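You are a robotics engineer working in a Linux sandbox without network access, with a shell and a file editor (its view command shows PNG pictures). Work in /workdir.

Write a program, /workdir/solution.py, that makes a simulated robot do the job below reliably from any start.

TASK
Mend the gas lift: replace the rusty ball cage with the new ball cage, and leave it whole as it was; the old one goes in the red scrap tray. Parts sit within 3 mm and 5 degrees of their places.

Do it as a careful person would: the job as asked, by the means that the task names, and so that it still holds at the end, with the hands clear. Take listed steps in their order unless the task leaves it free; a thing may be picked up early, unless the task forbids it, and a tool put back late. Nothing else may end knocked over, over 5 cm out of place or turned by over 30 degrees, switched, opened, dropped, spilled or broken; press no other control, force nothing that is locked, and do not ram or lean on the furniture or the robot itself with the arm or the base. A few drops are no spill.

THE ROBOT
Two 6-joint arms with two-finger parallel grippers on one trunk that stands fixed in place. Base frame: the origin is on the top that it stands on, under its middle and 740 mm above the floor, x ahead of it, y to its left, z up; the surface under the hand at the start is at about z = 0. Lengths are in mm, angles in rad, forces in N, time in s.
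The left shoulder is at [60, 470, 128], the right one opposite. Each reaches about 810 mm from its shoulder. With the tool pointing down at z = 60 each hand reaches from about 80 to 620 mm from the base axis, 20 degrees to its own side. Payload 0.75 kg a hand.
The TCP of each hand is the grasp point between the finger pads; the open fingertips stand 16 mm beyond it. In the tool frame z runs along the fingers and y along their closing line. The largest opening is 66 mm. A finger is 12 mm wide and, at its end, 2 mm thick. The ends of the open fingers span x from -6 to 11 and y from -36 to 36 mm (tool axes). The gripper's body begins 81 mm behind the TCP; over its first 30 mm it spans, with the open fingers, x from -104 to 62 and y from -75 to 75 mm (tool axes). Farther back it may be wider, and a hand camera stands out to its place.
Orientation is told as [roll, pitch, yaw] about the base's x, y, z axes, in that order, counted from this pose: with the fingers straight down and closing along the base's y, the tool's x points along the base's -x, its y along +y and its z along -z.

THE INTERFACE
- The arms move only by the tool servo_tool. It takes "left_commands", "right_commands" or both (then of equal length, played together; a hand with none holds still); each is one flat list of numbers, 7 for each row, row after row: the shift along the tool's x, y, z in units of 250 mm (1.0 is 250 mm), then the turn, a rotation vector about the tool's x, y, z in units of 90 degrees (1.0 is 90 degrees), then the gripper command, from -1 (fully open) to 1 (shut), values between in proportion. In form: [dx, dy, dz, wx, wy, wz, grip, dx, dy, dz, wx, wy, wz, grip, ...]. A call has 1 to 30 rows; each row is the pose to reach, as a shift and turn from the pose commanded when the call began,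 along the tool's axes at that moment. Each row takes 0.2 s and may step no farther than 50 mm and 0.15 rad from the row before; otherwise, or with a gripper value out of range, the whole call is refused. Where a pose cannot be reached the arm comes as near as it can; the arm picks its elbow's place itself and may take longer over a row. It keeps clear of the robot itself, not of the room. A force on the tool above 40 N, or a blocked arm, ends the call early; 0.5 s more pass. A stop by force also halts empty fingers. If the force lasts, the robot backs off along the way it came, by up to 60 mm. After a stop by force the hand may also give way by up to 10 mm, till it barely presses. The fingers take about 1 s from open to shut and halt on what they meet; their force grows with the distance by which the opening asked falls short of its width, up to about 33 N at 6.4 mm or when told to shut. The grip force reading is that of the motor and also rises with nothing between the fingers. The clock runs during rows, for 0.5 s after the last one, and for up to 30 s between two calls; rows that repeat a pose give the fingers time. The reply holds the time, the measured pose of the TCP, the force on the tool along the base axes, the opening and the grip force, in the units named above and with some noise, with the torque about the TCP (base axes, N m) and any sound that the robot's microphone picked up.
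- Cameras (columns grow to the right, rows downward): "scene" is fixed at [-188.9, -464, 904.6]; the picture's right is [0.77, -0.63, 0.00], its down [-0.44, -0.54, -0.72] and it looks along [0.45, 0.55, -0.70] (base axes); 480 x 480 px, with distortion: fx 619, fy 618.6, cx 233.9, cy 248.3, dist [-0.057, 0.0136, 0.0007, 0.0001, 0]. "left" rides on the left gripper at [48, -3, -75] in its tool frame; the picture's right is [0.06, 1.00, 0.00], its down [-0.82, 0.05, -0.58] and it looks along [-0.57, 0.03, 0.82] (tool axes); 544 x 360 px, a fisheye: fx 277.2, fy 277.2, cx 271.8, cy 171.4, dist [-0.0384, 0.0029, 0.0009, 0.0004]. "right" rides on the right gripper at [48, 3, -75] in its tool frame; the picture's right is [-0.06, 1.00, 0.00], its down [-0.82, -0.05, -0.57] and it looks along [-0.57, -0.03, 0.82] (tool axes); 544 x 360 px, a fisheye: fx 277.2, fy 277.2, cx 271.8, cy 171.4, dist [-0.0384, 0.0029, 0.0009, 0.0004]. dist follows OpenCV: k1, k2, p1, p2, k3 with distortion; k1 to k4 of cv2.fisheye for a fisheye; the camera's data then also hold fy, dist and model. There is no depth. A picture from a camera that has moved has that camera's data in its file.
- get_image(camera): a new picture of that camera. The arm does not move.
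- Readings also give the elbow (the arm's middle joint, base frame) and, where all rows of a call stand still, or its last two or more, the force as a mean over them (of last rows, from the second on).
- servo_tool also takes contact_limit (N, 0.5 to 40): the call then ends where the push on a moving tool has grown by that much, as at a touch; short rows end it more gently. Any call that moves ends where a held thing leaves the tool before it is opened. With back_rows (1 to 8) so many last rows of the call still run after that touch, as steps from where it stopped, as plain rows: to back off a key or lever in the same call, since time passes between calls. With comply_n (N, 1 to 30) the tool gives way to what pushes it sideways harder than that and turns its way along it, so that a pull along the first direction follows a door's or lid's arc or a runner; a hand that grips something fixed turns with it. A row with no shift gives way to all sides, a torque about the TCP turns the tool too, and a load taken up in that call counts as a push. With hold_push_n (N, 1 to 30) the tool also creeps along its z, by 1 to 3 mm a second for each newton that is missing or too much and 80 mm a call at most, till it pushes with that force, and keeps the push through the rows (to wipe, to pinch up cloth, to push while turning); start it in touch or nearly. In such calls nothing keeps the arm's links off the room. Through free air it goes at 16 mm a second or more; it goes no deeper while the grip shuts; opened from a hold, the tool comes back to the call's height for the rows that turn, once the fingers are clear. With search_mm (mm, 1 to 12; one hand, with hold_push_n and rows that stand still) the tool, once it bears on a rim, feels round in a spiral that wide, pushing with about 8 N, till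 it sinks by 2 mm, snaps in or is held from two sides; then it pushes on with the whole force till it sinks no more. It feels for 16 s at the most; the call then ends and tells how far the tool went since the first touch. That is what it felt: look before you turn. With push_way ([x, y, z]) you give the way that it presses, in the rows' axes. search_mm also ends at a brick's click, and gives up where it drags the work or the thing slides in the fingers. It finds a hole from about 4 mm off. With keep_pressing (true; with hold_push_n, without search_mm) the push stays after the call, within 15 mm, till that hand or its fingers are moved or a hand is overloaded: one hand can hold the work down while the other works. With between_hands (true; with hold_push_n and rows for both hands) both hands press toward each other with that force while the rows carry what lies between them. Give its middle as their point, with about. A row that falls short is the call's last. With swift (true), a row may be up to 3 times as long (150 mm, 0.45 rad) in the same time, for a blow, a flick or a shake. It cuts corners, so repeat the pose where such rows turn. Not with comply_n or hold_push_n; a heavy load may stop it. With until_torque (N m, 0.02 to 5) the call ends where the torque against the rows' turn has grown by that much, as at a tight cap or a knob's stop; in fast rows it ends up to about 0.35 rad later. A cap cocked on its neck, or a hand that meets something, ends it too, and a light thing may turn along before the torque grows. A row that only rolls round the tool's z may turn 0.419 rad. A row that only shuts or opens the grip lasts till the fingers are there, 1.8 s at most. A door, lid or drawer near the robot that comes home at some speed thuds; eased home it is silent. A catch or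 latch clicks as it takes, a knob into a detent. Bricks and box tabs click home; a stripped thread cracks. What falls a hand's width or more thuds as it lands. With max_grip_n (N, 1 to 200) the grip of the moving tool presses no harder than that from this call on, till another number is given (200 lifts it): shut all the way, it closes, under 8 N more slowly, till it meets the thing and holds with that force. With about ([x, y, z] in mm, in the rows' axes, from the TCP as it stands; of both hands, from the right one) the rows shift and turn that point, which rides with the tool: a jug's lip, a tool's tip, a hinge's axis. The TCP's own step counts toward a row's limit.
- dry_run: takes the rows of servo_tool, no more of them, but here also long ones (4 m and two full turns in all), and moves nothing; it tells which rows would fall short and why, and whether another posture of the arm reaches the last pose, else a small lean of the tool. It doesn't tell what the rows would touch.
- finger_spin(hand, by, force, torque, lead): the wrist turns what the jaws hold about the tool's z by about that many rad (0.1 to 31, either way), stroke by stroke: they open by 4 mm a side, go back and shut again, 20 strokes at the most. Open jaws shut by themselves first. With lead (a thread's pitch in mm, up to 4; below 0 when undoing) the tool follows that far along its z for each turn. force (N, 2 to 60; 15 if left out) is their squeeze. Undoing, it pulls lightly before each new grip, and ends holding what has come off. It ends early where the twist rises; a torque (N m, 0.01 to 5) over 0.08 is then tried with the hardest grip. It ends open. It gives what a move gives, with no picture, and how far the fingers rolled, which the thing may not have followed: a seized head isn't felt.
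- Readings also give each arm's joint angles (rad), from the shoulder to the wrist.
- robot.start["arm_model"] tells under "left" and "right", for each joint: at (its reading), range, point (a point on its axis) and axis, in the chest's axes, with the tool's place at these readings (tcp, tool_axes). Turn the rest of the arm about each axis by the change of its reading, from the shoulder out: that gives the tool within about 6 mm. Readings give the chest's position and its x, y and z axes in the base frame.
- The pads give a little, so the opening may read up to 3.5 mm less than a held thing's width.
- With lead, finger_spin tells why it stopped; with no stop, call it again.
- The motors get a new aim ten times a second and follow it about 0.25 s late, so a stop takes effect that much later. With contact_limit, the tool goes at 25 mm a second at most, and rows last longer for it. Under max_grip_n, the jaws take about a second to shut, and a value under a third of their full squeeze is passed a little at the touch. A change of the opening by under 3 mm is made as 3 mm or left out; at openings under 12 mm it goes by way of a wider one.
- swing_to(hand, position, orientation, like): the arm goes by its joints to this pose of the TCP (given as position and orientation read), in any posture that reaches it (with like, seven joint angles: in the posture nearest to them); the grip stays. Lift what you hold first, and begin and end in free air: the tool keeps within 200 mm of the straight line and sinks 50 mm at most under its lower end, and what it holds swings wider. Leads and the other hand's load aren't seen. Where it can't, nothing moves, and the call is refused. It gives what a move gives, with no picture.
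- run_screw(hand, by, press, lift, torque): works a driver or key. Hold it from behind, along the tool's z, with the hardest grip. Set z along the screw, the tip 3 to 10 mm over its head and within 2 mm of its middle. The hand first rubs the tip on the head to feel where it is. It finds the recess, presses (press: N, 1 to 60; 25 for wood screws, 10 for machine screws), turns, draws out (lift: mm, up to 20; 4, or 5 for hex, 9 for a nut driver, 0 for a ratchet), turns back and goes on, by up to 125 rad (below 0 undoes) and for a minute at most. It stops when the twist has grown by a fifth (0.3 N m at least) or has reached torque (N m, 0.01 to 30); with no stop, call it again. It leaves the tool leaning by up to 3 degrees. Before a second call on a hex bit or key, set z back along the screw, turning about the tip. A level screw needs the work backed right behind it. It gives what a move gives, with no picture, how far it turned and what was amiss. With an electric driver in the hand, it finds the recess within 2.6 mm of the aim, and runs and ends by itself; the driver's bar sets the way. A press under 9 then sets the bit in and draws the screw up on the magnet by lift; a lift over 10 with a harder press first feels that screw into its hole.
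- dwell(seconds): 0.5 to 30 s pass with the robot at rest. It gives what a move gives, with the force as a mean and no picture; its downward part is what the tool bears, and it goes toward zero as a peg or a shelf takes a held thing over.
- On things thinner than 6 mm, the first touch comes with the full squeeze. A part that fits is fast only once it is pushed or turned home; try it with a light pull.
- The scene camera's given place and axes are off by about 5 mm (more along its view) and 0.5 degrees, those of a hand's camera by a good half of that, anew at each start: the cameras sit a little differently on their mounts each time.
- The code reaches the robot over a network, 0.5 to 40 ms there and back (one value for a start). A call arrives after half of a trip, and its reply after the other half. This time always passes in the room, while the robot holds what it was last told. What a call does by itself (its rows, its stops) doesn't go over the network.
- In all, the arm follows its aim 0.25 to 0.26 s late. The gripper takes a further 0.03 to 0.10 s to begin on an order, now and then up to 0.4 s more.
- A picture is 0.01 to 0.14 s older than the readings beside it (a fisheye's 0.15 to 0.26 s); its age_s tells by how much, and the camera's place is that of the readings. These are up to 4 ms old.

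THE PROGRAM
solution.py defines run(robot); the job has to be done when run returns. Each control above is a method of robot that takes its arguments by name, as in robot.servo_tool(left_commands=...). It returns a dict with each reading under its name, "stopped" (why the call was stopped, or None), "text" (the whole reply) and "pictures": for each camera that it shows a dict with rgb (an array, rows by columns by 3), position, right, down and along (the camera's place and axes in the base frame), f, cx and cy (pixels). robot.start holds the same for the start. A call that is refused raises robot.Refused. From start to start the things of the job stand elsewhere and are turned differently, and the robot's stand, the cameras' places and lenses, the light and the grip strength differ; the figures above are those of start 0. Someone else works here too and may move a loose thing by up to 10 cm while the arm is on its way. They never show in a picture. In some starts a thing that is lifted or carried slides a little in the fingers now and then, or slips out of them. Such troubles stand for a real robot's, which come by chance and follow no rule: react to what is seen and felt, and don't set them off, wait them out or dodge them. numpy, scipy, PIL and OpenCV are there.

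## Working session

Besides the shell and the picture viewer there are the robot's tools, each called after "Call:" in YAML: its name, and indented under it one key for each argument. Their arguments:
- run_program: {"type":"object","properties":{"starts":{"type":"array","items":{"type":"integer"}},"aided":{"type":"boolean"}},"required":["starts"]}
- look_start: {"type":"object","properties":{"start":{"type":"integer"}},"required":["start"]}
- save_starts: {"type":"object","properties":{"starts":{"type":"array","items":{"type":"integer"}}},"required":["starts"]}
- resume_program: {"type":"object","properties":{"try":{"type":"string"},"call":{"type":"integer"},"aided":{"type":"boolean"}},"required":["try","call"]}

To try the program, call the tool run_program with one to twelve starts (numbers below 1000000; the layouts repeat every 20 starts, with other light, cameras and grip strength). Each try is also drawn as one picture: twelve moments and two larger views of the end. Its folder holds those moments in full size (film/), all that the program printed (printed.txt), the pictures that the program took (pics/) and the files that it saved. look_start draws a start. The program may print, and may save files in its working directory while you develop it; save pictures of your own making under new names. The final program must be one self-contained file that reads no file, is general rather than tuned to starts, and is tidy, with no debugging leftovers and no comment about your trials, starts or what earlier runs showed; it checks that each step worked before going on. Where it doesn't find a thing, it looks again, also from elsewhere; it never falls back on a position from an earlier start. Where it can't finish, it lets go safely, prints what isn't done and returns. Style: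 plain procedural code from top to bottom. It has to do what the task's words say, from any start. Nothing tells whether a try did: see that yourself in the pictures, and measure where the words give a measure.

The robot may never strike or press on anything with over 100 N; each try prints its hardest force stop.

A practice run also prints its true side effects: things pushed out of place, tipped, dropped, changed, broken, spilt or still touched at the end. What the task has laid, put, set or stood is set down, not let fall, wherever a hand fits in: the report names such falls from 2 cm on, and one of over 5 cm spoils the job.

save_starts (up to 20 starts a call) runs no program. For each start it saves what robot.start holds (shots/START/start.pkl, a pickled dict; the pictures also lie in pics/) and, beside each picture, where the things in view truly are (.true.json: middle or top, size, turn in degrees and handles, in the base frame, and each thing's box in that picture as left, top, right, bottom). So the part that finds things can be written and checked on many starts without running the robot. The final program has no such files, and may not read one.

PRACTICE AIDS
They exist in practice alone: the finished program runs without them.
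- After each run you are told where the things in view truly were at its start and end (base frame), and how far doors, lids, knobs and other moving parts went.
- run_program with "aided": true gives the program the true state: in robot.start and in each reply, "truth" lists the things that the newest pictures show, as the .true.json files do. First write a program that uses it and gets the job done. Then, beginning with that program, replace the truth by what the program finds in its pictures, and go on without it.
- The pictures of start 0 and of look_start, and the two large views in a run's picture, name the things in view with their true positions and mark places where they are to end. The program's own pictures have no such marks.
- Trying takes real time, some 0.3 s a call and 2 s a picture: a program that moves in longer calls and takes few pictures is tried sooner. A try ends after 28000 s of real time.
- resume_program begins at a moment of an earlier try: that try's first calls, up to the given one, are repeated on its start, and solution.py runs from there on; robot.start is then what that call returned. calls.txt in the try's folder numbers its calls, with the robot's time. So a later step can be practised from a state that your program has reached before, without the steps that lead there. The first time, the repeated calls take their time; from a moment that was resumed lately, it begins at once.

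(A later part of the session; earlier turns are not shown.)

```bash
cd /workdir && cat src/e_job.py src/dev.py
```

```text
# ---------------------------------------------------------------- looking about

def make_part(name):
    seat, top, width, profile, hole, hold, colour = PARTS[name]
    column = name == 'column'
    return SimpleNamespace(name=name, seat=seat, top=top, width=width, profile=profile, hole=hole, hold=hold,
                           tint=np.array(colour), radius=profile[0][0], height=profile[-1][1], ring=top - seat < 12,
                           dip=60 if column else 90, point=TIP - [0, 0, 5 * column], place=None)


def lookouts(arm, site, near=None):
    """Pictures from one place after another: first over a given place and round it, then over the whole table."""
    poses = [(around_shoulder(arm, distance, azimuth, 280), dip) for distance, azimuth, dip in LOOKOUTS]
    if near is not None:
        out, side = level(bearing(arm, near)), level(bearing(arm, near) + 90)
        poses = [(near + a * out + b * side + z * UP, 90)
                 for a, b, z in ((-10, 0, 70), (0, 0, 170), (-70, 70, 170), (-70, -70, 170))] + poses
    for place, dip in poses:
        if travel(arm, site, TIP, place, tool_axes(bearing(arm, place), dip)):
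            yield look(arm)


def gaze(pic):
    """The middle and the reach of what a picture shows of the table in front of the fingers."""
    ray = unit(pic.axes @ [0, -.25, 1])
    distance = -pic.eye[2] / ray[2]
    return pic.eye + distance * ray, .75 * distance


def find_lift(arm, site):
    """Calibrates the camera, notes the table's colour, and finds the lift by its cap and plate."""
    for distance, azimuth in ((240, 15), (280, 25), (220, 0)):
        must_travel(arm, site, TIP, around_shoulder(arm, distance, azimuth, 240), tool_axes(azimuth))
        pic = look(arm)
        if calibrate_camera(arm, pic):
            break
    else:
        raise Trouble("the hand's camera does not show the fingers clearly")
    site.table = np.median(tint(pic.rgb[20:120, 170:370]), axis=(0, 1)), .07
    cap = site.parts['cap']
    for distance, azimuth, dip in LOOKOUTS:
        if dip == 90 and travel(arm, site, TIP, around_shoulder(arm, distance, azimuth, 300), tool_axes(azimuth)):
            pic = look(arm)
            for foot in search(pic, cap, at_height(arm.p + 60 * level(azimuth), cap.seat), 160):
                site.centre = at_height(foot, 0)
                site.yaw, site.spread = plate_yaw(pic, site.centre), np.diag(np.r_[MISREADING, 20, 20, .06])
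                x, share, spread = fit_lift(arm, pic, site, (36, 8))
                if share > .6:
                    return adopt(arm, pic, site, x, spread)
            site.centre = None
    raise Trouble('the gas lift was not found')


def look_at_lift(arm, site):
    """A picture of the lift, from which the arm's true pose is corrected."""
    pic = look(arm)
    for reaches in ((), (10,), (24, 8)):
        x, share, spread = fit_lift(arm, pic, site, reaches)
        if share > .5:
            adopt(arm, pic, site, x, spread)
            return pic
    raise Missed('the lift does not look as it should')


def has_colour(rgb, colour):
    """A colour is a tint and how far from it a pixel may be."""
    return np.linalg.norm(tint(rgb) - colour[0], axis=-1) < colour[1]


def share_of(colour, pic, spot, radius):
    """How much of what shows of a round patch has this colour; all of it if nothing shows."""
    rgb, valid, X = top_view(pic, spot, radius, radius / 16)
    inside = valid & (np.linalg.norm(X - spot, axis=2) < radius)
    return np.mean(has_colour(rgb[inside], colour)) if inside.sum() > 50 else 1.


def resembles(pic, site, part, foot, axis):
    """Whether the thing at this place lies on the bench, is no other known part, and has this part's colour."""
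    face, bench = (sample(pic.rgb, pixels(pic, circle(*ring)[0])[None])[0]
                   for ring in ((foot + part.height * axis, axis, .7 * part.radius), (at_height(foot, 0), UP, 45)))
    pale = np.mean(face) > 1.25 * np.median(bench.mean(1))
    others = [other.place for other in site.parts.values()
              if other is not part and other.ring == part.ring and other.place is not None]
    return (np.linalg.norm(np.median(tint(face), axis=0) - part.tint) < .08 and share_of(site.table, pic, foot, 70) > .15
            and pale == {'new cage': True, 'race': False}.get(part.name, pale)
            and all(np.linalg.norm((foot - place)[:2]) > 15 for place in others)
            and np.linalg.norm((foot - site.centre)[:2]) > CLAMP[0][0] and wall_gap(site, at_height(foot, 0)) > 0)


def guesses_lying(pic, site, part, around, reach):
    """Feet and axes that a part lying on its side might have, from the patches of its colour and size."""
    rgb, valid, X = top_view(pic, at_height(around, part.radius), reach + part.height, 1.)
    alike = valid & (np.linalg.norm(tint(rgb) - part.tint, axis=2) < np.linalg.norm(tint(rgb) - site.table[0], axis=2))
    if part.name == 'column':
        alike &= rgb.sum(2) < np.median(rgb[valid].sum(1))
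    for blob in cv2.findContours(alike.astype(np.uint8), cv2.RETR_LIST, cv2.CHAIN_APPROX_SIMPLE)[0]:
        (column, row), size, angle = cv2.minAreaRect(blob)
        if .75 < max(size) / max(part.width, part.height) < 1.75 and min(size) > 2:
            for yaw in range(0, 360, 180 if part.name == 'column' else 15):
                axis = level(angle + 90 * (size[1] > size[0]) + yaw)
                yield X[0, 0] + [column, row, 0] - part.height / 2 * axis, axis


def identify(pic, site, part, around, reach):
    """The foot and axis of a part that the picture shows within reach of a place, or None twice."""
    levels = [0] + [PEG_SEAT] * (part.name == 'new cage') if part.ring else [0, -4, 4, -8, 8]
    standing = [(foot, UP) for z in levels for foot in search(pic, part, at_height(around, z), reach)]
    best = -np.inf, None, None
    for guess, axis in [*standing, *guesses_lying(pic, site, part, around, reach)]:
        spread = (6, 1.5, .02) if part.ring else (6, 6, .02) if axis[2] else (8, 4, .08)
        foot, tilted, share = fit_part(pic, part, guess, axis, spread, reach=0 if axis[2] else 10)
        merit = share + .1 * axis[2] - np.linalg.norm(foot - around) / 1500
        if share > .5 and merit > best[0] and resembles(pic, site, part, foot, axis):
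            best = merit, at_height(foot, guess[2]) if part.ring else foot, UP if axis[2] else level(azimuth_of(tilted))
    return best[1:]


def spot_tray(arm, pic):
    """The spot that lies deepest inside what a picture shows of the red tray, and that depth."""
    middle, reach = gaze(pic)
    rgb, valid, X = top_view(pic, at_height(middle, 14), reach, 2)
    red = has_colour(rgb, TRAY_RED) & valid
    red[red] = ~hidden(X[red], pic.eye, [(place_of(arm, arm.held.foot), arm.R @ arm.held.axis, arm.held.profile)])
    depth = 2 * cv2.distanceTransform(np.pad(red, 1).astype(np.uint8), cv2.DIST_L2, 5)[1:-1, 1:-1]
    return at_height(np.median(X[depth > depth.max() - 5], axis=0), TRAY_FLOOR), depth.max()


# ---------------------------------------------------------------- handling the parts

def open_for(arm, part):
    set_grip(arm, part.width + 13)


def topple(arm, part, foot, axis):
    """Pushes a ring or cap that stands on its edge onto its foot, with the shut fingertips."""
    start = at_height(foot + (part.height + 20) * axis, max(1.3 * part.radius, part.height + 8))
    set_grip(arm, 0)
    slide(arm, TIP, at_height(start, place_of(arm, TIP)[2]))
    slide(arm, TIP, start)
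    slide(arm, TIP, start - (22 + part.height) * axis, stride=4)
    rise(arm, 30)
    open_for(arm, part)


def make_room(arm, site, part):
    """Moves the column away if it stands over or beside a part, and opens the fingers for that part."""
    column = site.parts['column']
    if part is not column and part.place is not None and column.place is not None:
        if np.linalg.norm(part.place - column.place) < 100:
            carry(arm, site, column, park)
    open_for(arm, part)


def find_part(arm, site, part):
    """Finds a loose part and leaves the fingers above it. Gives its foot and axis, and the tool's axes."""
    expected = part.place
    make_room(arm, site, part)
    for pic in lookouts(arm, site, None if expected is None else expected + part.height * UP):
        foot, axis = identify(pic, site, part, *gaze(pic))
        for _ in range(6):
            if foot is None:
                break
            seen, dip = foot, part.dip if axis[2] else 90
            part.place = foot if axis[2] else at_height(foot + part.height / 2 * axis, 0)
            make_room(arm, site, part)
            R = choose_axes(arm, site, part.place + part.hold * UP, [dip, dip + 15, dip - 15], 70)
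            if R is None or not travel(arm, site, part.point, at_height(part.place, foot[2] + part.height + 30), R):
                break
            foot, axis = identify(look(arm), site, part, part.place, 45)
            if foot is not None and np.linalg.norm(foot - seen) < 10:
                if axis[2] or part.name == 'column':
                    return foot, axis, R
                topple(arm, part, foot, axis)
        part.place = expected
    raise Trouble(f'the {part.name} was not found within reach')


def touch_top(arm, part, top, press=6.):
    """Lowers the nearly shut fingertips onto a part's top, either side of its hole. Gives their height and the posture."""
    set_grip(arm, 14)
    descend(arm, TIP, top - 9 * UP, press)
    height, posture = place_of(arm, TIP)[2], arm.q
    ease(arm)
    open_for(arm, part)
    return height, posture


def feel_top(arm, site, part, press=6.):
    """Feels the height of the lift's top, and how far that is above this part's place. The first touch fixes the heights."""
    above = at_height(site.centre, max(ROD_TOP, part.top) + 14)
    R = tool_axes(bearing(arm, above))
    open_for(arm, part)
    must_travel(arm, site, TIP, above, R)
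    look_at_lift(arm, site)
    if part.top < ROD_TOP - 5:
        slide(arm, TIP, at_height(site.centre, part.top + 13), R)
    height, posture = touch_top(arm, part, at_height(site.centre, part.top), press)
    if site.touch is None:
        if abs(height - part.top) > 7:
            raise Missed('its top is not felt where it is seen')
        site.touch = posture
        return height, 0.
    return height, height - part.top


def grasp(arm, part, foot, axis, R, flat=False, leeway=np.inf):
    """Lowers the open fingers round a part and shuts them; round a flat one, till they touch what it lies on.

    The leeway is how far they may sink below the hold without catching the next part."""
    if place_of(arm, part.point)[2] > (foot + part.hold * axis)[2] + 18:
        slide(arm, part.point, foot + part.hold * axis + 12 * UP, R)
    if part.name == 'column':
        foot = fit_part(look(arm), part, foot, axis, (4, 3, .005), reach=16)[0]
    target = foot - 14 * UP if flat else foot + part.hold * axis - 8 * (1 - axis[2]) * UP
    for attempt in range(4):
        if attempt:
            rise(arm, 7)
        if descend(arm, part.point, target):
            ease(arm)
            foot = at_height(foot, place_of(arm, TIP)[2] - .3) if flat else foot
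        if place_of(arm, part.point)[2] > target[2] - leeway:
            break
    set_grip(arm, 0)
    foot = at_height(place_of(arm, part.point) - part.hold * axis, foot[2])
    part.foot, part.axis, width = arm.R.T @ (foot - arm.p), arm.R.T @ axis, arm.width
    if not -4.5 < width - part.width < 1 or place_of(arm, part.point)[2] < target[2] - leeway:
        open_for(arm, part)
        rise(arm, part.height - part.hold + 20)
        raise Missed(f'the fingers did not shut squarely on it ({width:.1f} mm)')
    arm.held, part.place = part, None


def measure_load(arm, pic):
    """Measures how the held part sits in the fingers: it may have tilted, and a tall one may have slid down."""
    part = arm.held
    foot, axis = place_of(arm, part.foot), arm.R @ part.axis
    best = fit_part(pic, part, foot, axis, (1.5, .8, .03), reach=6)
    if best[2] < (.5 if part.ring else .8):
        for slid in np.arange(0, max(part.height - hold_height(part), 1), 6):
            fit = foot - slid * axis, axis
            for reach in (24, 8):
                fit = fit_part(pic, part, *fit[:2], (4, 4, .15), reach=reach)
            best = fit if fit[2] > best[2] + .08 else best
    if best[2] > .5:
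        part.foot, part.axis = arm.R.T @ (best[0] - arm.p), arm.R.T @ best[1]


def sits_well(part):
    """Whether the held part has neither tilted nor slid much in the fingers."""
    tilt = np.degrees(np.arccos(min(tool_axes(0, part.dip) @ part.axis @ UP, 1)))
    return tilt < 10 and abs(hold_height(part) - part.hold) < 12


def release(arm):
    part, arm.held = arm.held, None
    ease(arm)
    open_for(arm, part)


def upright(arm, R):
    """Tool axes near the given ones in which the held part stands upright."""
    return turn(np.cross(R @ arm.held.axis, UP)) @ R


def take_off(arm, site, part):
    """Takes the topmost part off the lift. One that is missing may have clung inside the column and dropped out of it."""
    height, excess = feel_top(arm, site, part)
    if excess < -2:
        site.stack.remove(part)
        part.place = site.parts['column'].place if part.place is None else part.place
        slide(arm, TIP, at_height(site.centre, ROD_TOP + 14))
        raise Missed('it is not on the lift')
    foot = at_height(site.centre, height - part.top + part.seat)
    R = tool_axes(bearing(arm, foot), part.dip)
    if part.name == 'column':
        rise(arm, 30)
        slide(arm, part.point, at_height(foot, ROD_TOP + 20), R)
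    flat = part.name == 'brass washer'
    grasp(arm, part, foot, UP, R, flat, 1.3 if part.height < 7 and not flat else np.inf)
    slide(arm, part.foot, at_height(place_of(arm, part.foot), ROD_TOP + 14), R)
    site.stack.remove(part)
    if not part.ring:
        measure_load(arm, look(arm))


def pick_up(arm, site, part):
    """Takes a part from the table or from its peg."""
    foot, axis, R = find_part(arm, site, part)
    if not axis[2]:
        return pick_up_fallen(arm, site, part, foot, axis)
    on_peg = foot[2] == PEG_SEAT
    if on_peg:
        slide(arm, TIP, foot + (part.height + 13) * UP, R)
        foot = at_height(foot, touch_top(arm, part, foot + part.height * UP)[0] - part.height)
    grasp(arm, part, foot, axis, R, part.ring and not on_peg)
    rise(arm, 35)


def pick_up_fallen(arm, site, part, foot, axis):
    """Takes the column from where it lies on its side, so that it stands upright once the hand is nearly level."""
    grip, part.place = foot + part.hold * axis, None
    swivel = np.clip((azimuth_of(axis) - bearing(arm, grip) + 180) % 360 - 180, -165, 165)
    R = choose_axes(arm, site, grip, [105, 90, 120], 70, [swivel])
    if R is None:
        raise Trouble('the fallen column lies where the hand cannot take it')
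    must_travel(arm, site, part.point, grip + 70 * UP, R)
    grasp(arm, part, foot, axis, R)
    rise(arm, 60)
    above = around_shoulder(arm, 400, 15, 250)
    must_travel(arm, site, part.point, above, tool_axes(bearing(arm, above)))
    measure_load(arm, look(arm))


def set_down(arm, site, spot, R, colour):
    """Lowers the held part onto a place and lets go, if the place is bare and has this colour. Tells whether it did."""
    part = arm.held
    if R is None or not travel(arm, site, part.foot, spot + 110 * UP, R):
        return False
    pic = look(arm)
    measure_load(arm, pic)
    if part.dip == 90 and share_of(colour, pic, spot - 5 * level(bearing(arm, spot)), 22) < .9:
        return False
    slide(arm, part.foot, spot + 14 * UP, upright(arm, R) if part.name == 'column' else R, 30)
    if not descend(arm, part.foot, spot - 16 * UP) or place_of(arm, part.foot)[2] > spot[2] + 12:
        rise(arm, 40)
        return False
    part.place = at_height(place_of(arm, part.foot), spot[2])
    release(arm)
    rise(arm, part.height - part.hold + 25)
    return True


def park(arm, site):
    """Sets the held part down on a free place of the table; the tall column beyond the others, with more room."""
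    part = arm.held
    distances, first, room, dip = (250, 315, 190), 0, 36, part.dip
    if part.name == 'column':
        distances, first, room, dip = (420, 480), 10, 85, np.degrees(np.arctan2(-part.axis[2], -part.axis[0]))
    for distance in distances:
        for azimuth in [*range(first, 66, 2), *range(first - 2, -16, -2)]:
            spot, things = around_shoulder(arm, distance, azimuth, 0), obstacles(site)
            if (np.linalg.norm(things[:, :2] - spot[:2], axis=1) > things[:, 2] + part.radius + room).all():
                if set_down(arm, site, spot, choose_axes(arm, site, spot + part.hold * UP, [dip]), site.table):
                    return
    raise Trouble(f'there is no free place for the {part.name}')


def scrap(arm, site):
    """Sets the held part down in the scrap tray and looks whether it lies there."""
    part, spot, deepest = arm.held, None, 22
    for pic in lookouts(arm, site):
        seen, depth = spot_tray(arm, pic)
        if depth > deepest:
            spot, deepest = seen, depth
        if depth > 34:
            break
    R = None if spot is None else choose_axes(arm, site, spot, [90, 75, 60])
    if R is not None and travel(arm, site, part.foot, spot - 150 * R[:, 2], R):
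        seen, depth = spot_tray(arm, look(arm))
        spot = seen if depth > 34 else spot
    if not set_down(arm, site, spot, R, TRAY_RED):
        raise Missed('the scrap tray is not found within reach')
    rise(arm, 40)
    if share_of(TRAY_RED, look(arm), part.place, 26) < .25:
        raise Missed('it lies beside the tray')


def pass_narrow(arm, site, R, top, bottom, height):
    """Feels the held part's way down the lift's axis, trying again a little aside where it meets an edge."""
    part = arm.held
    point = part.foot + height * part.axis
    for attempt in range(6):
        axis = site.centre + height * UP + level(137 * attempt) * np.sqrt(attempt) * (.9 if part.ring else 1.3)
        if attempt or part.name == 'column':
            slide(arm, point, axis + top * UP, R)
        if not descend(arm, point, axis + bottom * UP, 7) or place_of(arm, part.foot)[2] < part.seat + 6.5:
            return True
    return False


def lower_onto_lift(arm, site, R):
    """Lowers the held part to its seat, presses it home if it is a push fit, and lets go. One that jams is lifted again."""
    part = arm.held
    narrows = COLUMN_NARROWS if part.name == 'column' else [(ROD_TOP + 9, part.seat - 7, 0)]
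    if not all(pass_narrow(arm, site, R, *narrow) for narrow in narrows):
        return slide(arm, part.foot, at_height(site.centre, ROD_TOP + 22), R)
    if part.name in PUSH_FITS and not arm.snapped:
        descend(arm, part.foot, at_height(site.centre, part.seat - 3), 22)
    release(arm)


def put_on(arm, site):
    """Puts the held part on the lift and feels whether it sits at its height."""
    part, azimuth = arm.held, bearing(arm, site.centre)
    R, above = tool_axes(azimuth, part.dip), at_height(site.centre, ROD_TOP + 22)
    column = part.name == 'column'
    if sits_well(part):
        must_travel(arm, site, part.foot, above - 110 * column * (level(azimuth) + level(azimuth + 90)), R)
        measure_load(arm, look_at_lift(arm, site))
    if column and sits_well(part):
        slide(arm, part.foot, above + 30 * UP, upright(arm, R))
        measure_load(arm, look(arm))
    try:
        if sits_well(part):
            lower_onto_lift(arm, site, upright(arm, R) if column else R)
    except Slipped:
        open_for(arm, part)
    if arm.held:
        park(arm, site)
        raise Missed('it sits askew in the fingers or jams, and needs a new hold')
    loose = part.name in PUSH_FITS and not arm.snapped
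    site.stack.append(part)
    slide(arm, TIP, at_height(place_of(arm, TIP), max(ROD_TOP, part.top) + 14))
    excess = feel_top(arm, site, part, 44 if loose else 6)[1]
    slide(arm, TIP, at_height(site.centre, max(ROD_TOP, part.top) + 14))
    part.place = None if excess > -2 else site.centre
    if abs(excess) > 1.5:
        raise Missed(f"the lift's top is {excess:.1f} mm off")


def carry(arm, site, part, deliver):
    """Takes a part from the lift or the table and delivers it, beginning anew where a step fails."""
    for _ in range(10):
        try:
            if arm.held is None:
                (take_off if part in site.stack else pick_up)(arm, site, part)
            return deliver(arm, site)
        except Missed as missed:
            print(f'{part.name}: {missed}; trying again')
    raise Trouble(f'the {part.name} could not be moved')


def withdraw(arm, site):
    """Sets down whatever is still held and takes the hand back to where it began."""
    try:
        if arm.held:
            park(arm, site)
        travel(arm, site, np.zeros(3), *arm.home)
    except (Trouble, Missed, arm.robot.Refused) as trouble:
        print('The hand could not be withdrawn:', trouble)


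# ---------------------------------------------------------------- the job

def run(robot):
    arm = make_arm(robot, 'right')
    parts = {name: make_part(name) for name in PARTS}
    site = SimpleNamespace(parts=parts, stack=[parts[name] for name in ['rusty cage'] + COVERING[::-1]],
                           centre=None, offset=arm.offset, touch=None)
    steps = [(name, park) for name in COVERING] + [('rusty cage', scrap)]
    steps += [(name, put_on) for name in ['new cage'] + COVERING[::-1]]
    try:
        find_lift(arm, site)
        while steps:
            name, deliver = steps[0]
            carry(arm, site, parts[name], deliver)
            del steps[0]
        print('Done: the new ball cage is in, the lift is whole, and the rusty cage lies in the scrap tray.')
    except (Trouble, Missed, robot.Refused) as trouble:
        print(f'Stopped: {trouble}.')
        print('Not done:', ', '.join(f"{deliver.__name__.replace('_', ' ')} the {name}" for name, deliver in steps))
    withdraw(arm, site)


# ---- dev only
import pickle, time, traceback, copy, functools
np.set_printoptions(precision=1, suppress=True, linewidth=200, floatmode='fixed')
D = SimpleNamespace(n=0, calls=0, arm=None, site=None, log=open('log.txt', 'w'), depth=0, t0=time.time())
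def LOG(*a):
    print(f"[{D.calls:4d} {D.arm.reply['clock'] if D.arm else 0:6.1f}]" + ' ' * D.depth, *a, file=D.log, flush=True)
class Counted:
    def __init__(self, robot): self.robot = robot; self.start = robot.start; self.Refused = robot.Refused
    def __getattr__(self, name):
        def call(**k):
            r = getattr(self.robot, name)(**k); D.calls += 1
            if r.get('stopped'): LOG('STOPPED', r['stopped'])
            extra = [l for l in r['text'].split('\n') if any(w in l for w in ('sound', 'hear', 'approached', 'click', 'thud'))]
            if extra: LOG('TEXT', extra)
            if 'truth' in r and name == 'get_image': D.truth = r['truth']
            return r
        return call
def state():
    a = {k: v for k, v in vars(D.arm).items() if k not in ('robot',)}
    a['reply'] = {k: v for k, v in a['reply'].items() if k not in ('pictures', 'truth')}
    return a, D.site
def wrap(name, before=None, after=None):
    f = globals()[name]
    @functools.wraps(f)
    def g(*a, **k):
        if before: before(*a, **k)
        r = f(*a, **k)
        if after: after(r, *a, **k)
        return r
    globals()[name] = g
def truth_of(words):
    return [(t['name'], t.get('centre'), t.get('tilt')) for t in getattr(D, 'truth', []) if any(w in t['name'] for w in words) and 'arm' not in t['name']]
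def after_look(pic, arm):
    D.n += 1; pickle.dump((pic.data, state(), getattr(D, 'truth', None)), open(f'p{D.n:03d}.pkl', 'wb')); LOG(f'look p{D.n:03d} tip', place_of(arm, TIP), 'w', arm.width, [(n[:5], c, t) for n, c, t in truth_of([arm.held.name.split()[0]])] if arm.held else '')
def before_carry(arm, site, part, deliver):
    D.site = site; pickle.dump((state(), D.n), open(f's_{D.calls}.pkl', 'wb')); LOG('=====', part.name, deliver.__name__, f'real {time.time() - D.t0:.0f}')
def set_site(arm, site): D.arm, D.site = arm, site
wrap('look', after=after_look)
wrap('find_lift', before=set_site)
wrap('carry', before=before_carry)
wrap('calibrate_camera', after=lambda r, arm, pic: LOG('calib', r, arm.eye))
wrap('fit_lift', after=lambda r, arm, *a, **k: LOG(f'fit_lift {r[1]:.2f} moves tip by', (lambda p, R, *_: p + R @ TIP)(*forward(arm, arm.q + r[0][:6])) - place_of(arm, TIP), 'off', np.degrees(r[0][:6]), r[0][6:8]))
wrap('fit_part', after=lambda r, pic, part, foot, *a, **k: (r[2] > .4 and a[0][2] or a[1][0] < 5) and LOG(f'fit_part {part.name} {r[2]:.2f}', r[0], 'd', r[0] - foot, 'tilt', np.degrees(r[1][:2])))
wrap('measure_load', after=lambda r, arm, pic: LOG('load', arm.held.name, arm.held.foot, np.degrees(arm.held.axis[:2])))
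wrap('nudge', after=lambda r, arm, point, shift: LOG('  nudge', shift, '->', place_of(arm, point), 'F', arm.force, 'w', arm.width))
wrap('descend', before=lambda arm, point, target, *a: LOG('descend', place_of(arm, point), 'to', target, a, 'F', arm.force), after=lambda r, arm, point, target, *a: LOG('descended', r, 'miss', place_of(arm, point) - target))
wrap('slide', after=lambda r, arm, point, target, *a, **k: LOG('slide', target, 'miss', place_of(arm, point) - target, 'F', arm.force))
wrap('travel', after=lambda r, arm, site, point, target, R: LOG('travel', r, target, 'miss', place_of(arm, point) - target, np.degrees(turn_of(arm.R @ R.T)), 'sag', arm.sag * 1000))
wrap('set_grip', after=lambda r, arm, w: LOG('grip', w, '->', arm.width, 'tip', place_of(arm, TIP), 'F', arm.force))
wrap('ease', after=lambda r, arm: LOG('ease tip', place_of(arm, TIP), 'F', arm.force))
wrap('share_of', after=lambda r, c, pic, spot, radius: radius < 60 and LOG(f'share_of {r:.2f}', spot))
wrap('spot_tray', after=lambda r, arm, pic: LOG('tray', r[0], f'{r[1]:.0f}'))
wrap('touch_top', after=lambda r, arm, part, top, *a: top[2] < 100 and LOG(f'FELT peg {r[0] - top[2]:.1f} at {r[0]:.1f} tip'))
wrap('feel_top', after=lambda r, arm, site, part, *a: LOG(f'FELT {part.name} {r[1]:.1f} at {r[0]:.1f} tip', place_of(arm, TIP), a))
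wrap('identify', after=lambda r, pic, site, part, *a: LOG('identify', part.name, *r))
wrap('topple', before=lambda *a: LOG('TOPPLE'))
wrap('grasp', after=lambda r, arm, part, foot, *a: LOG(f'GRASPED {part.name} w {arm.width} tip-foot', place_of(arm, part.point) - foot))
FL = open('follow.txt', 'w')
def before_follow(arm, path): D.f = (arm.q.copy(), arm.sag.copy(), np.clip(np.diff([arm.q] + path, axis=0) / .0005, -1, 1)[-1], path[-1], len(path), arm.held.name if arm.held else '', getattr(arm, 'play', PLAY).copy())
wrap('follow', before=before_follow, after=lambda r, arm, path: (FL.write(repr((D.calls, r, D.f[4], D.f[5], [x.tolist() for x in (*D.f[:4], arm.q, D.f[6])])) + '\n'), FL.flush()))
DL = open('drive.txt', 'w')
wrap('drive', after=lambda r, arm, aims: (DL.write(repr((D.calls, len(aims), np.round(arm.motor, 5).tolist(), np.round(arm.q, 5).tolist(), np.round(centred(arm, arm.q) - arm.q, 5).tolist(), arm.force.tolist(), list(arm.reply['right_wrist_torque']), np.round(arm.p, 2).tolist(), arm.grip, arm.reply['clock'])) + '\n'), DL.flush()))
_print = print
def print(*a, **k):
    _print(*a, **k)
    if 'file' not in k: LOG('PRINT', *a)
_run = run
def run(robot):
    robot = Counted(robot)
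    if not RESUME and 'fresh' in globals(): return fresh(robot)
    if not RESUME: return _run(robot)
    (a, site), D.n = pickle.load(open(f'/workdir/runs/{RESUME[0]}/s_{RESUME[1]}.pkl', 'rb')); D.calls = RESUME[1]
    vars(site).setdefault('touch', None)
    arm = SimpleNamespace(**a); arm.robot = robot; set_site(arm, site)
    for name, part in site.parts.items():
        vars(part).update({k: v for k, v in vars(make_part(name)).items() if k != 'place'})
    covering = ['cap', 'clip', 'brass washer', 'column', 'fibre washer', 'race']
    steps = [(name, park) for name in covering] + [('rusty cage', scrap)] + [(name, put_on) for name in ['new cage'] + covering[::-1]]
    try:
        if 'experiment' in globals(): return experiment(arm, site)
        for name, deliver in steps[RESUME[2]:RESUME[3]]: carry(arm, site, site.parts[name], deliver)
        if RESUME[3] > 13: withdraw(arm, site)
    except Trouble as t: print('Stopped:', t)
    pickle.dump((state(), D.n), open(f's_{D.calls}.pkl', 'wb'))
```

```bash
cd /workdir && cat /tmp/t14.py; cat dev/o2.py; cat dev/sm.sh; cat lg.sh; cat dev/pv.py; ls runs | tail -30
```

```text
exec(open('/workdir/dev/o2.py').read())
import time
for n in range(13,28):
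    try: arm,site,pic,truth=load('035_start115',n)
    except: break
    part=site.parts['column']; t=time.time()
    G=list(guesses_lying(pic,site,part,*gaze(pic)))
    print(n,[( (g+80*a)[:2].round(),round(azimuth_of(a)),round(fit_part(pic,part,g,a,(8,4,.08),reach=10)[2],2)) for g,a in G],identify(pic,site,part,*gaze(pic)),round(time.time()-t,1))
import sys,pickle,numpy as np,cv2
src=''.join(open(f'/workdir/src/{n}.py').read() for n in ('a_base','b_vision','c_find','d_move','e_job'))
exec(src)
np.set_printoptions(precision=2,suppress=True,linewidth=200)
class Fake:
    def __init__(s,data): s.data=data
    def get_image(s,camera): return {'pictures':{camera:s.data}}
def load(run,n):
    data,(a,site),truth=pickle.load(open(f'/workdir/runs/{run}/p{n:03d}.pkl','rb'))
    arm=SimpleNamespace(**a); arm.robot=Fake(data)
    for name,part in site.parts.items(): vars(part).update({k:v for k,v in vars(make_part(name)).items() if k!='place'})
    return arm,site,look(arm),truth
def draw(pic,X,im=None,col=(0,0,255),sc=2):
    if im is None: im=cv2.resize(pic.data['rgb'][...,::-1].copy(),None,fx=sc,fy=sc,interpolation=cv2.INTER_CUBIC)
    for u,v in pixels(pic,X):
        u,v=int(round((u+.5)*sc-.5)),int(round((v+.5)*sc-.5))
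        if 0<=u<im.shape[1] and 0<=v<im.shape[0]: cv2.circle(im,(u,v),1,col,-1)
    return im
#!/bin/bash
# sm.sh run : one-line-per-step summary of each start's log
for d in /workdir/runs/$1_start*; do echo "## $(basename $d)"; grep -E "=====|FELT|GRASPED|PRINT|STOPPED|TEXT|TOPPLE" $d/log.txt | sed -E 's/^\[ *([0-9]+) +[0-9.]+\] /\1 /; s/ real [0-9]+//; s/ at [0-9.]+ tip.*//; s/GRASPED [a-z ]+ w ([0-9.]+) tip-foot \[ *([-0-9.]+) +([-0-9.]+) +([-0-9.]+)\]/G \1@\4/; s/FELT [a-z ]+ /F /; s/TEXT //; s/PRINT //; s/heard: //; s/; trying again//' | awk '/=====/{printf "\n%s", $0; next} {$1=""; printf " |%s", $0} END{print ""}' | sed 's/===== //' | cut -c1-${2:-260}; done
#!/bin/bash
# lg.sh run from to : log between calls, compact
awk -v a=${2:-0} -v b=${3:-99999} '{c=substr($0,2,4)+0; if(c>=a&&c<=b) print}' /workdir/runs/$1/log.txt | sed 's/  */ /g; s/\[ /[/g; s/ sag .*//' | cut -c1-160
#!/usr/bin/env python3
# pv.py run cols scale crop|- n n n ... : montage of pNNN.pkl pictures -> v/out.png
import sys,pickle,cv2,numpy as np
run,cols,sc,crop=sys.argv[1:5]; cols=int(cols); sc=float(sc); ims=[]
for n in sys.argv[5:]:
    r=run
    if ':' in n: r,n=n.split(':')
    im=pickle.load(open(f'/workdir/runs/{r}/p{int(n):03d}.pkl','rb'))[0]['rgb'][...,::-1].copy()
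    if crop!='-': x0,y0,x1,y1=map(int,crop.split(',')); im=im[y0:y1,x0:x1]
    im=cv2.resize(im,None,fx=sc,fy=sc,interpolation=cv2.INTER_CUBIC if sc>1 else cv2.INTER_AREA)
    cv2.putText(im,n,(4,14),0,.5,(0,255,255),1); ims.append(im)
while len(ims)%cols: ims.append(ims[0]*0)
cv2.imwrite('/workdir/v/out.png',np.vstack([np.hstack(ims[i:i+cols]) for i in range(0,len(ims),cols)]))
033_start35
033_start48
033_start50
033_start55
033_start71
033_start93
034_start100
034_start101
034_start102
034_start103
034_start104
034_start105
034_start106
034_start107
034_start108
034_start109
034_start17
034_start19
035_start102
035_start110
035_start111
035_start112
035_start113
035_start114
035_start115
035_start116
035_start117
035_start118
035_start119
035_start17
```

```bash
cd /workdir && diff src_v7/e_job.py src/e_job.py; diff src_v7/d_move.py src/d_move.py
```

```text
92,94c92,94
< def guesses_on_edge(pic, site, part, around, reach):
<     """Feet and axes that a ring standing on its edge might have, from the patches of its colour and size."""
<     rgb, valid, X = top_view(pic, at_height(around, part.radius), reach, 1.)
---
> def guesses_lying(pic, site, part, around, reach):
>     """Feet and axes that a part lying on its side might have, from the patches of its colour and size."""
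>     rgb, valid, X = top_view(pic, at_height(around, part.radius), reach + part.height, 1.)
96,102c96,103
<     for blob in cv2.findContours(alike.astype(np.uint8), cv2.RETR_EXTERNAL, cv2.CHAIN_APPROX_SIMPLE)[0]:
<         (column, row), size, _ = cv2.minAreaRect(blob)
<         if 1.5 * part.radius < max(size) < 3.5 * part.radius and min(size) > 2:
<             middle = X[round(row), round(column)]
<             for yaw in range(0, 180, 15):
<                 axis = level(yaw) * np.sign(level(yaw) @ (pic.eye - middle))
<                 yield middle - part.height / 2 * axis, axis
---
>     if part.name == 'column':
>         alike &= rgb.sum(2) < np.median(rgb[valid].sum(1))
>     for blob in cv2.findContours(alike.astype(np.uint8), cv2.RETR_LIST, cv2.CHAIN_APPROX_SIMPLE)[0]:
>         (column, row), size, angle = cv2.minAreaRect(blob)
>         if .75 < max(size) / max(part.width, part.height) < 1.75 and min(size) > 2:
>             for yaw in range(0, 360, 180 if part.name == 'column' else 15):
>                 axis = level(angle + 90 * (size[1] > size[0]) + yaw)
>                 yield X[0, 0] + [column, row, 0] - part.height / 2 * axis, axis
108,109c109
<     guesses = [(foot, UP) for z in levels for foot in search(pic, part, at_height(around, z), reach)]
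<     guesses += guesses_on_edge(pic, site, part, around, reach) if part.ring else []
---
>     standing = [(foot, UP) for z in levels for foot in search(pic, part, at_height(around, z), reach)]
111,112c111,113
<     for guess, axis in guesses:
<         foot, _, share = fit_part(pic, part, guess, axis, (6, 1.5 if part.ring else 6, .02))
---
>     for guess, axis in [*standing, *guesses_lying(pic, site, part, around, reach)]:
>         spread = (6, 1.5, .02) if part.ring else (6, 6, .02) if axis[2] else (8, 4, .08)
>         foot, tilted, share = fit_part(pic, part, guess, axis, spread, reach=0 if axis[2] else 10)
115c116
<             best = merit, at_height(foot, guess[2]) if part.ring else foot, axis
---
>             best = merit, at_height(foot, guess[2]) if part.ring else foot, UP if axis[2] else level(azimuth_of(tilted))
136,137c137,138
<     """Pushes over a ring that stands on its edge, with the shut fingertips."""
<     start = at_height(foot - 20 * axis, 1.3 * part.radius)
---
>     """Pushes a ring or cap that stands on its edge onto its foot, with the shut fingertips."""
>     start = at_height(foot + (part.height + 20) * axis, max(1.3 * part.radius, part.height + 8))
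141c142
<     slide(arm, TIP, start + (22 + part.height) * axis, stride=4)
---
>     slide(arm, TIP, start - (22 + part.height) * axis, stride=4)
145a147,155
> def make_room(arm, site, part):
>     """Moves the column away if it stands over or beside a part, and opens the fingers for that part."""
>     column = site.parts['column']
>     if part is not column and part.place is not None and column.place is not None:
>         if np.linalg.norm(part.place - column.place) < 100:
>             carry(arm, site, column, park)
>     open_for(arm, part)
> 
> 
147c157
<     """Finds a loose part, lays it flat if need be, and leaves the fingers above it. Gives the tool's axes for taking it."""
---
>     """Finds a loose part and leaves the fingers above it. Gives its foot and axis, and the tool's axes."""
148a159
>     make_room(arm, site, part)
154,156c165,169
<             part.place = foot
<             R = choose_axes(arm, site, foot + part.hold * UP, [part.dip, part.dip + 15, part.dip - 15], 70)
<             if R is None or not travel(arm, site, part.point, foot + (part.height + 30) * UP, R):
---
>             seen, dip = foot, part.dip if axis[2] else 90
>             part.place = foot if axis[2] else at_height(foot + part.height / 2 * axis, 0)
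>             make_room(arm, site, part)
>             R = choose_axes(arm, site, part.place + part.hold * UP, [dip, dip + 15, dip - 15], 70)
>             if R is None or not travel(arm, site, part.point, at_height(part.place, foot[2] + part.height + 30), R):
158,162c171,174
<             foot, axis = identify(look(arm), site, part, foot, 45)
<             if foot is not None and np.linalg.norm(foot - part.place) < 10:
<                 if axis[2]:
<                     part.place = foot
<                     return R
---
>             foot, axis = identify(look(arm), site, part, part.place, 45)
>             if foot is not None and np.linalg.norm(foot - seen) < 10:
>                 if axis[2] or part.name == 'column':
>                     return foot, axis, R
196c208
< def grasp(arm, part, foot, R, flat, leeway=np.inf):
---
> def grasp(arm, part, foot, axis, R, flat=False, leeway=np.inf):
200,201c212,213
<     if place_of(arm, part.point)[2] > foot[2] + part.hold + 18:
<         slide(arm, part.point, foot + (part.hold + 12) * UP, R)
---
>     if place_of(arm, part.point)[2] > (foot + part.hold * axis)[2] + 18:
>         slide(arm, part.point, foot + part.hold * axis + 12 * UP, R)
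203,204c215,216
<         foot = fit_part(look(arm), part, foot, UP, (4, 3, .005), reach=16)[0]
<     lowest = foot[2] + part.hold - leeway
---
>         foot = fit_part(look(arm), part, foot, axis, (4, 3, .005), reach=16)[0]
>     target = foot - 14 * UP if flat else foot + part.hold * axis - 8 * (1 - axis[2]) * UP
208c220
<         if descend(arm, part.point, foot + (-14 if flat else part.hold) * UP):
---
>         if descend(arm, part.point, target):
211c223
<         if place_of(arm, part.point)[2] > lowest:
---
>         if place_of(arm, part.point)[2] > target[2] - leeway:
214,216c226,228
<     part.foot, part.axis = arm.R.T @ (at_height(place_of(arm, part.point), foot[2]) - arm.p), arm.R.T @ UP
<     width = arm.width
<     if not -4.5 < width - part.width < 1 or place_of(arm, part.point)[2] < lowest:
---
>     foot = at_height(place_of(arm, part.point) - part.hold * axis, foot[2])
>     part.foot, part.axis, width = arm.R.T @ (foot - arm.p), arm.R.T @ axis, arm.width
>     if not -4.5 < width - part.width < 1 or place_of(arm, part.point)[2] < target[2] - leeway:
269c281
<     grasp(arm, part, foot, R, flat, 1.3 if part.height < 7 and not flat else np.inf)
---
>     grasp(arm, part, foot, UP, R, flat, 1.3 if part.height < 7 and not flat else np.inf)
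277,283c289,293
<     """Takes a part from where it lies, first moving the column away if that stands over it."""
<     column = site.parts['column']
<     if part.ring and part.place is not None and column.place is not None and np.linalg.norm(part.place - column.place) < 60:
<         carry(arm, site, column, park)
<     open_for(arm, part)
<     R = find_part(arm, site, part)
<     foot, on_peg = part.place, part.place[2] == PEG_SEAT
---
>     """Takes a part from the table or from its peg."""
>     foot, axis, R = find_part(arm, site, part)
>     if not axis[2]:
>         return pick_up_fallen(arm, site, part, foot, axis)
>     on_peg = foot[2] == PEG_SEAT
287c297
<     grasp(arm, part, foot, R, part.ring and not on_peg)
---
>     grasp(arm, part, foot, axis, R, part.ring and not on_peg)
290a301,315
> def pick_up_fallen(arm, site, part, foot, axis):
>     """Takes the column from where it lies on its side, so that it stands upright once the hand is nearly level."""
>     grip, part.place = foot + part.hold * axis, None
>     swivel = np.clip((azimuth_of(axis) - bearing(arm, grip) + 180) % 360 - 180, -165, 165)
>     R = choose_axes(arm, site, grip, [105, 90, 120], 70, [swivel])
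>     if R is None:
>         raise Trouble('the fallen column lies where the hand cannot take it')
>     must_travel(arm, site, part.point, grip + 70 * UP, R)
>     grasp(arm, part, foot, axis, R)
>     rise(arm, 60)
>     above = around_shoulder(arm, 400, 15, 250)
>     must_travel(arm, site, part.point, above, tool_axes(bearing(arm, above)))
>     measure_load(arm, look(arm))
> 
> 
313c338,340
<     distances, first, room = ((420, 480), 10, 85) if part.name == 'column' else ((250, 315, 190), 0, 36)
---
>     distances, first, room, dip = (250, 315, 190), 0, 36, part.dip
>     if part.name == 'column':
>         distances, first, room, dip = (420, 480), 10, 85, np.degrees(np.arctan2(-part.axis[2], -part.axis[0]))
318c345
<                 if set_down(arm, site, spot, choose_axes(arm, site, spot + part.hold * UP, [part.dip]), site.table):
---
>                 if set_down(arm, site, spot, choose_axes(arm, site, spot + part.hold * UP, [dip]), site.table):
332c359,363
<     if spot is None or not set_down(arm, site, spot, choose_axes(arm, site, spot, [90, 75, 60]), TRAY_RED):
---
>     R = None if spot is None else choose_axes(arm, site, spot, [90, 75, 60])
>     if R is not None and travel(arm, site, part.foot, spot - 150 * R[:, 2], R):
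>         seen, depth = spot_tray(arm, look(arm))
>         spot = seen if depth > 34 else spot
>     if not set_down(arm, site, spot, R, TRAY_RED):
368,369c399,401
<     must_travel(arm, site, part.foot, above - 110 * column * (level(azimuth) + level(azimuth + 90)), R)
<     measure_load(arm, look_at_lift(arm, site))
---
>     if sits_well(part):
>         must_travel(arm, site, part.foot, above - 110 * column * (level(azimuth) + level(azimuth + 90)), R)
>         measure_load(arm, look_at_lift(arm, site))
48c48
<     """Motor angles along the straight line from q to a pose, or None."""
---
>     """Motor angles along the straight line from q to a pose, or None. Poses with the wrist stretched out are skipped."""
53,54c53,54
<         q = inverse(arm, p0 + (p - p0) * k / count, R0 @ turn(swing * k / count), q)
<         if q is None:
---
>         step = inverse(arm, p0 + (p - p0) * k / count, R0 @ turn(swing * k / count), path[-1] if path else q)
>         if step is None or abs(step[3]) > 2.3:
56c56,57
<         path.append(q)
---
>         if abs(step[4]) > .15 or k == count:
>             path.append(step)
164c165
< def choose_axes(arm, site, target, dips, headroom=120):
---
> def choose_axes(arm, site, target, dips, headroom=120, swivels=range(-100, 101, 20)):
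168c169
<         for swivel in (0, 20, -20, 40, -40, 60, -60, 80, -80, 100, -100):
---
>         for swivel in swivels:
```

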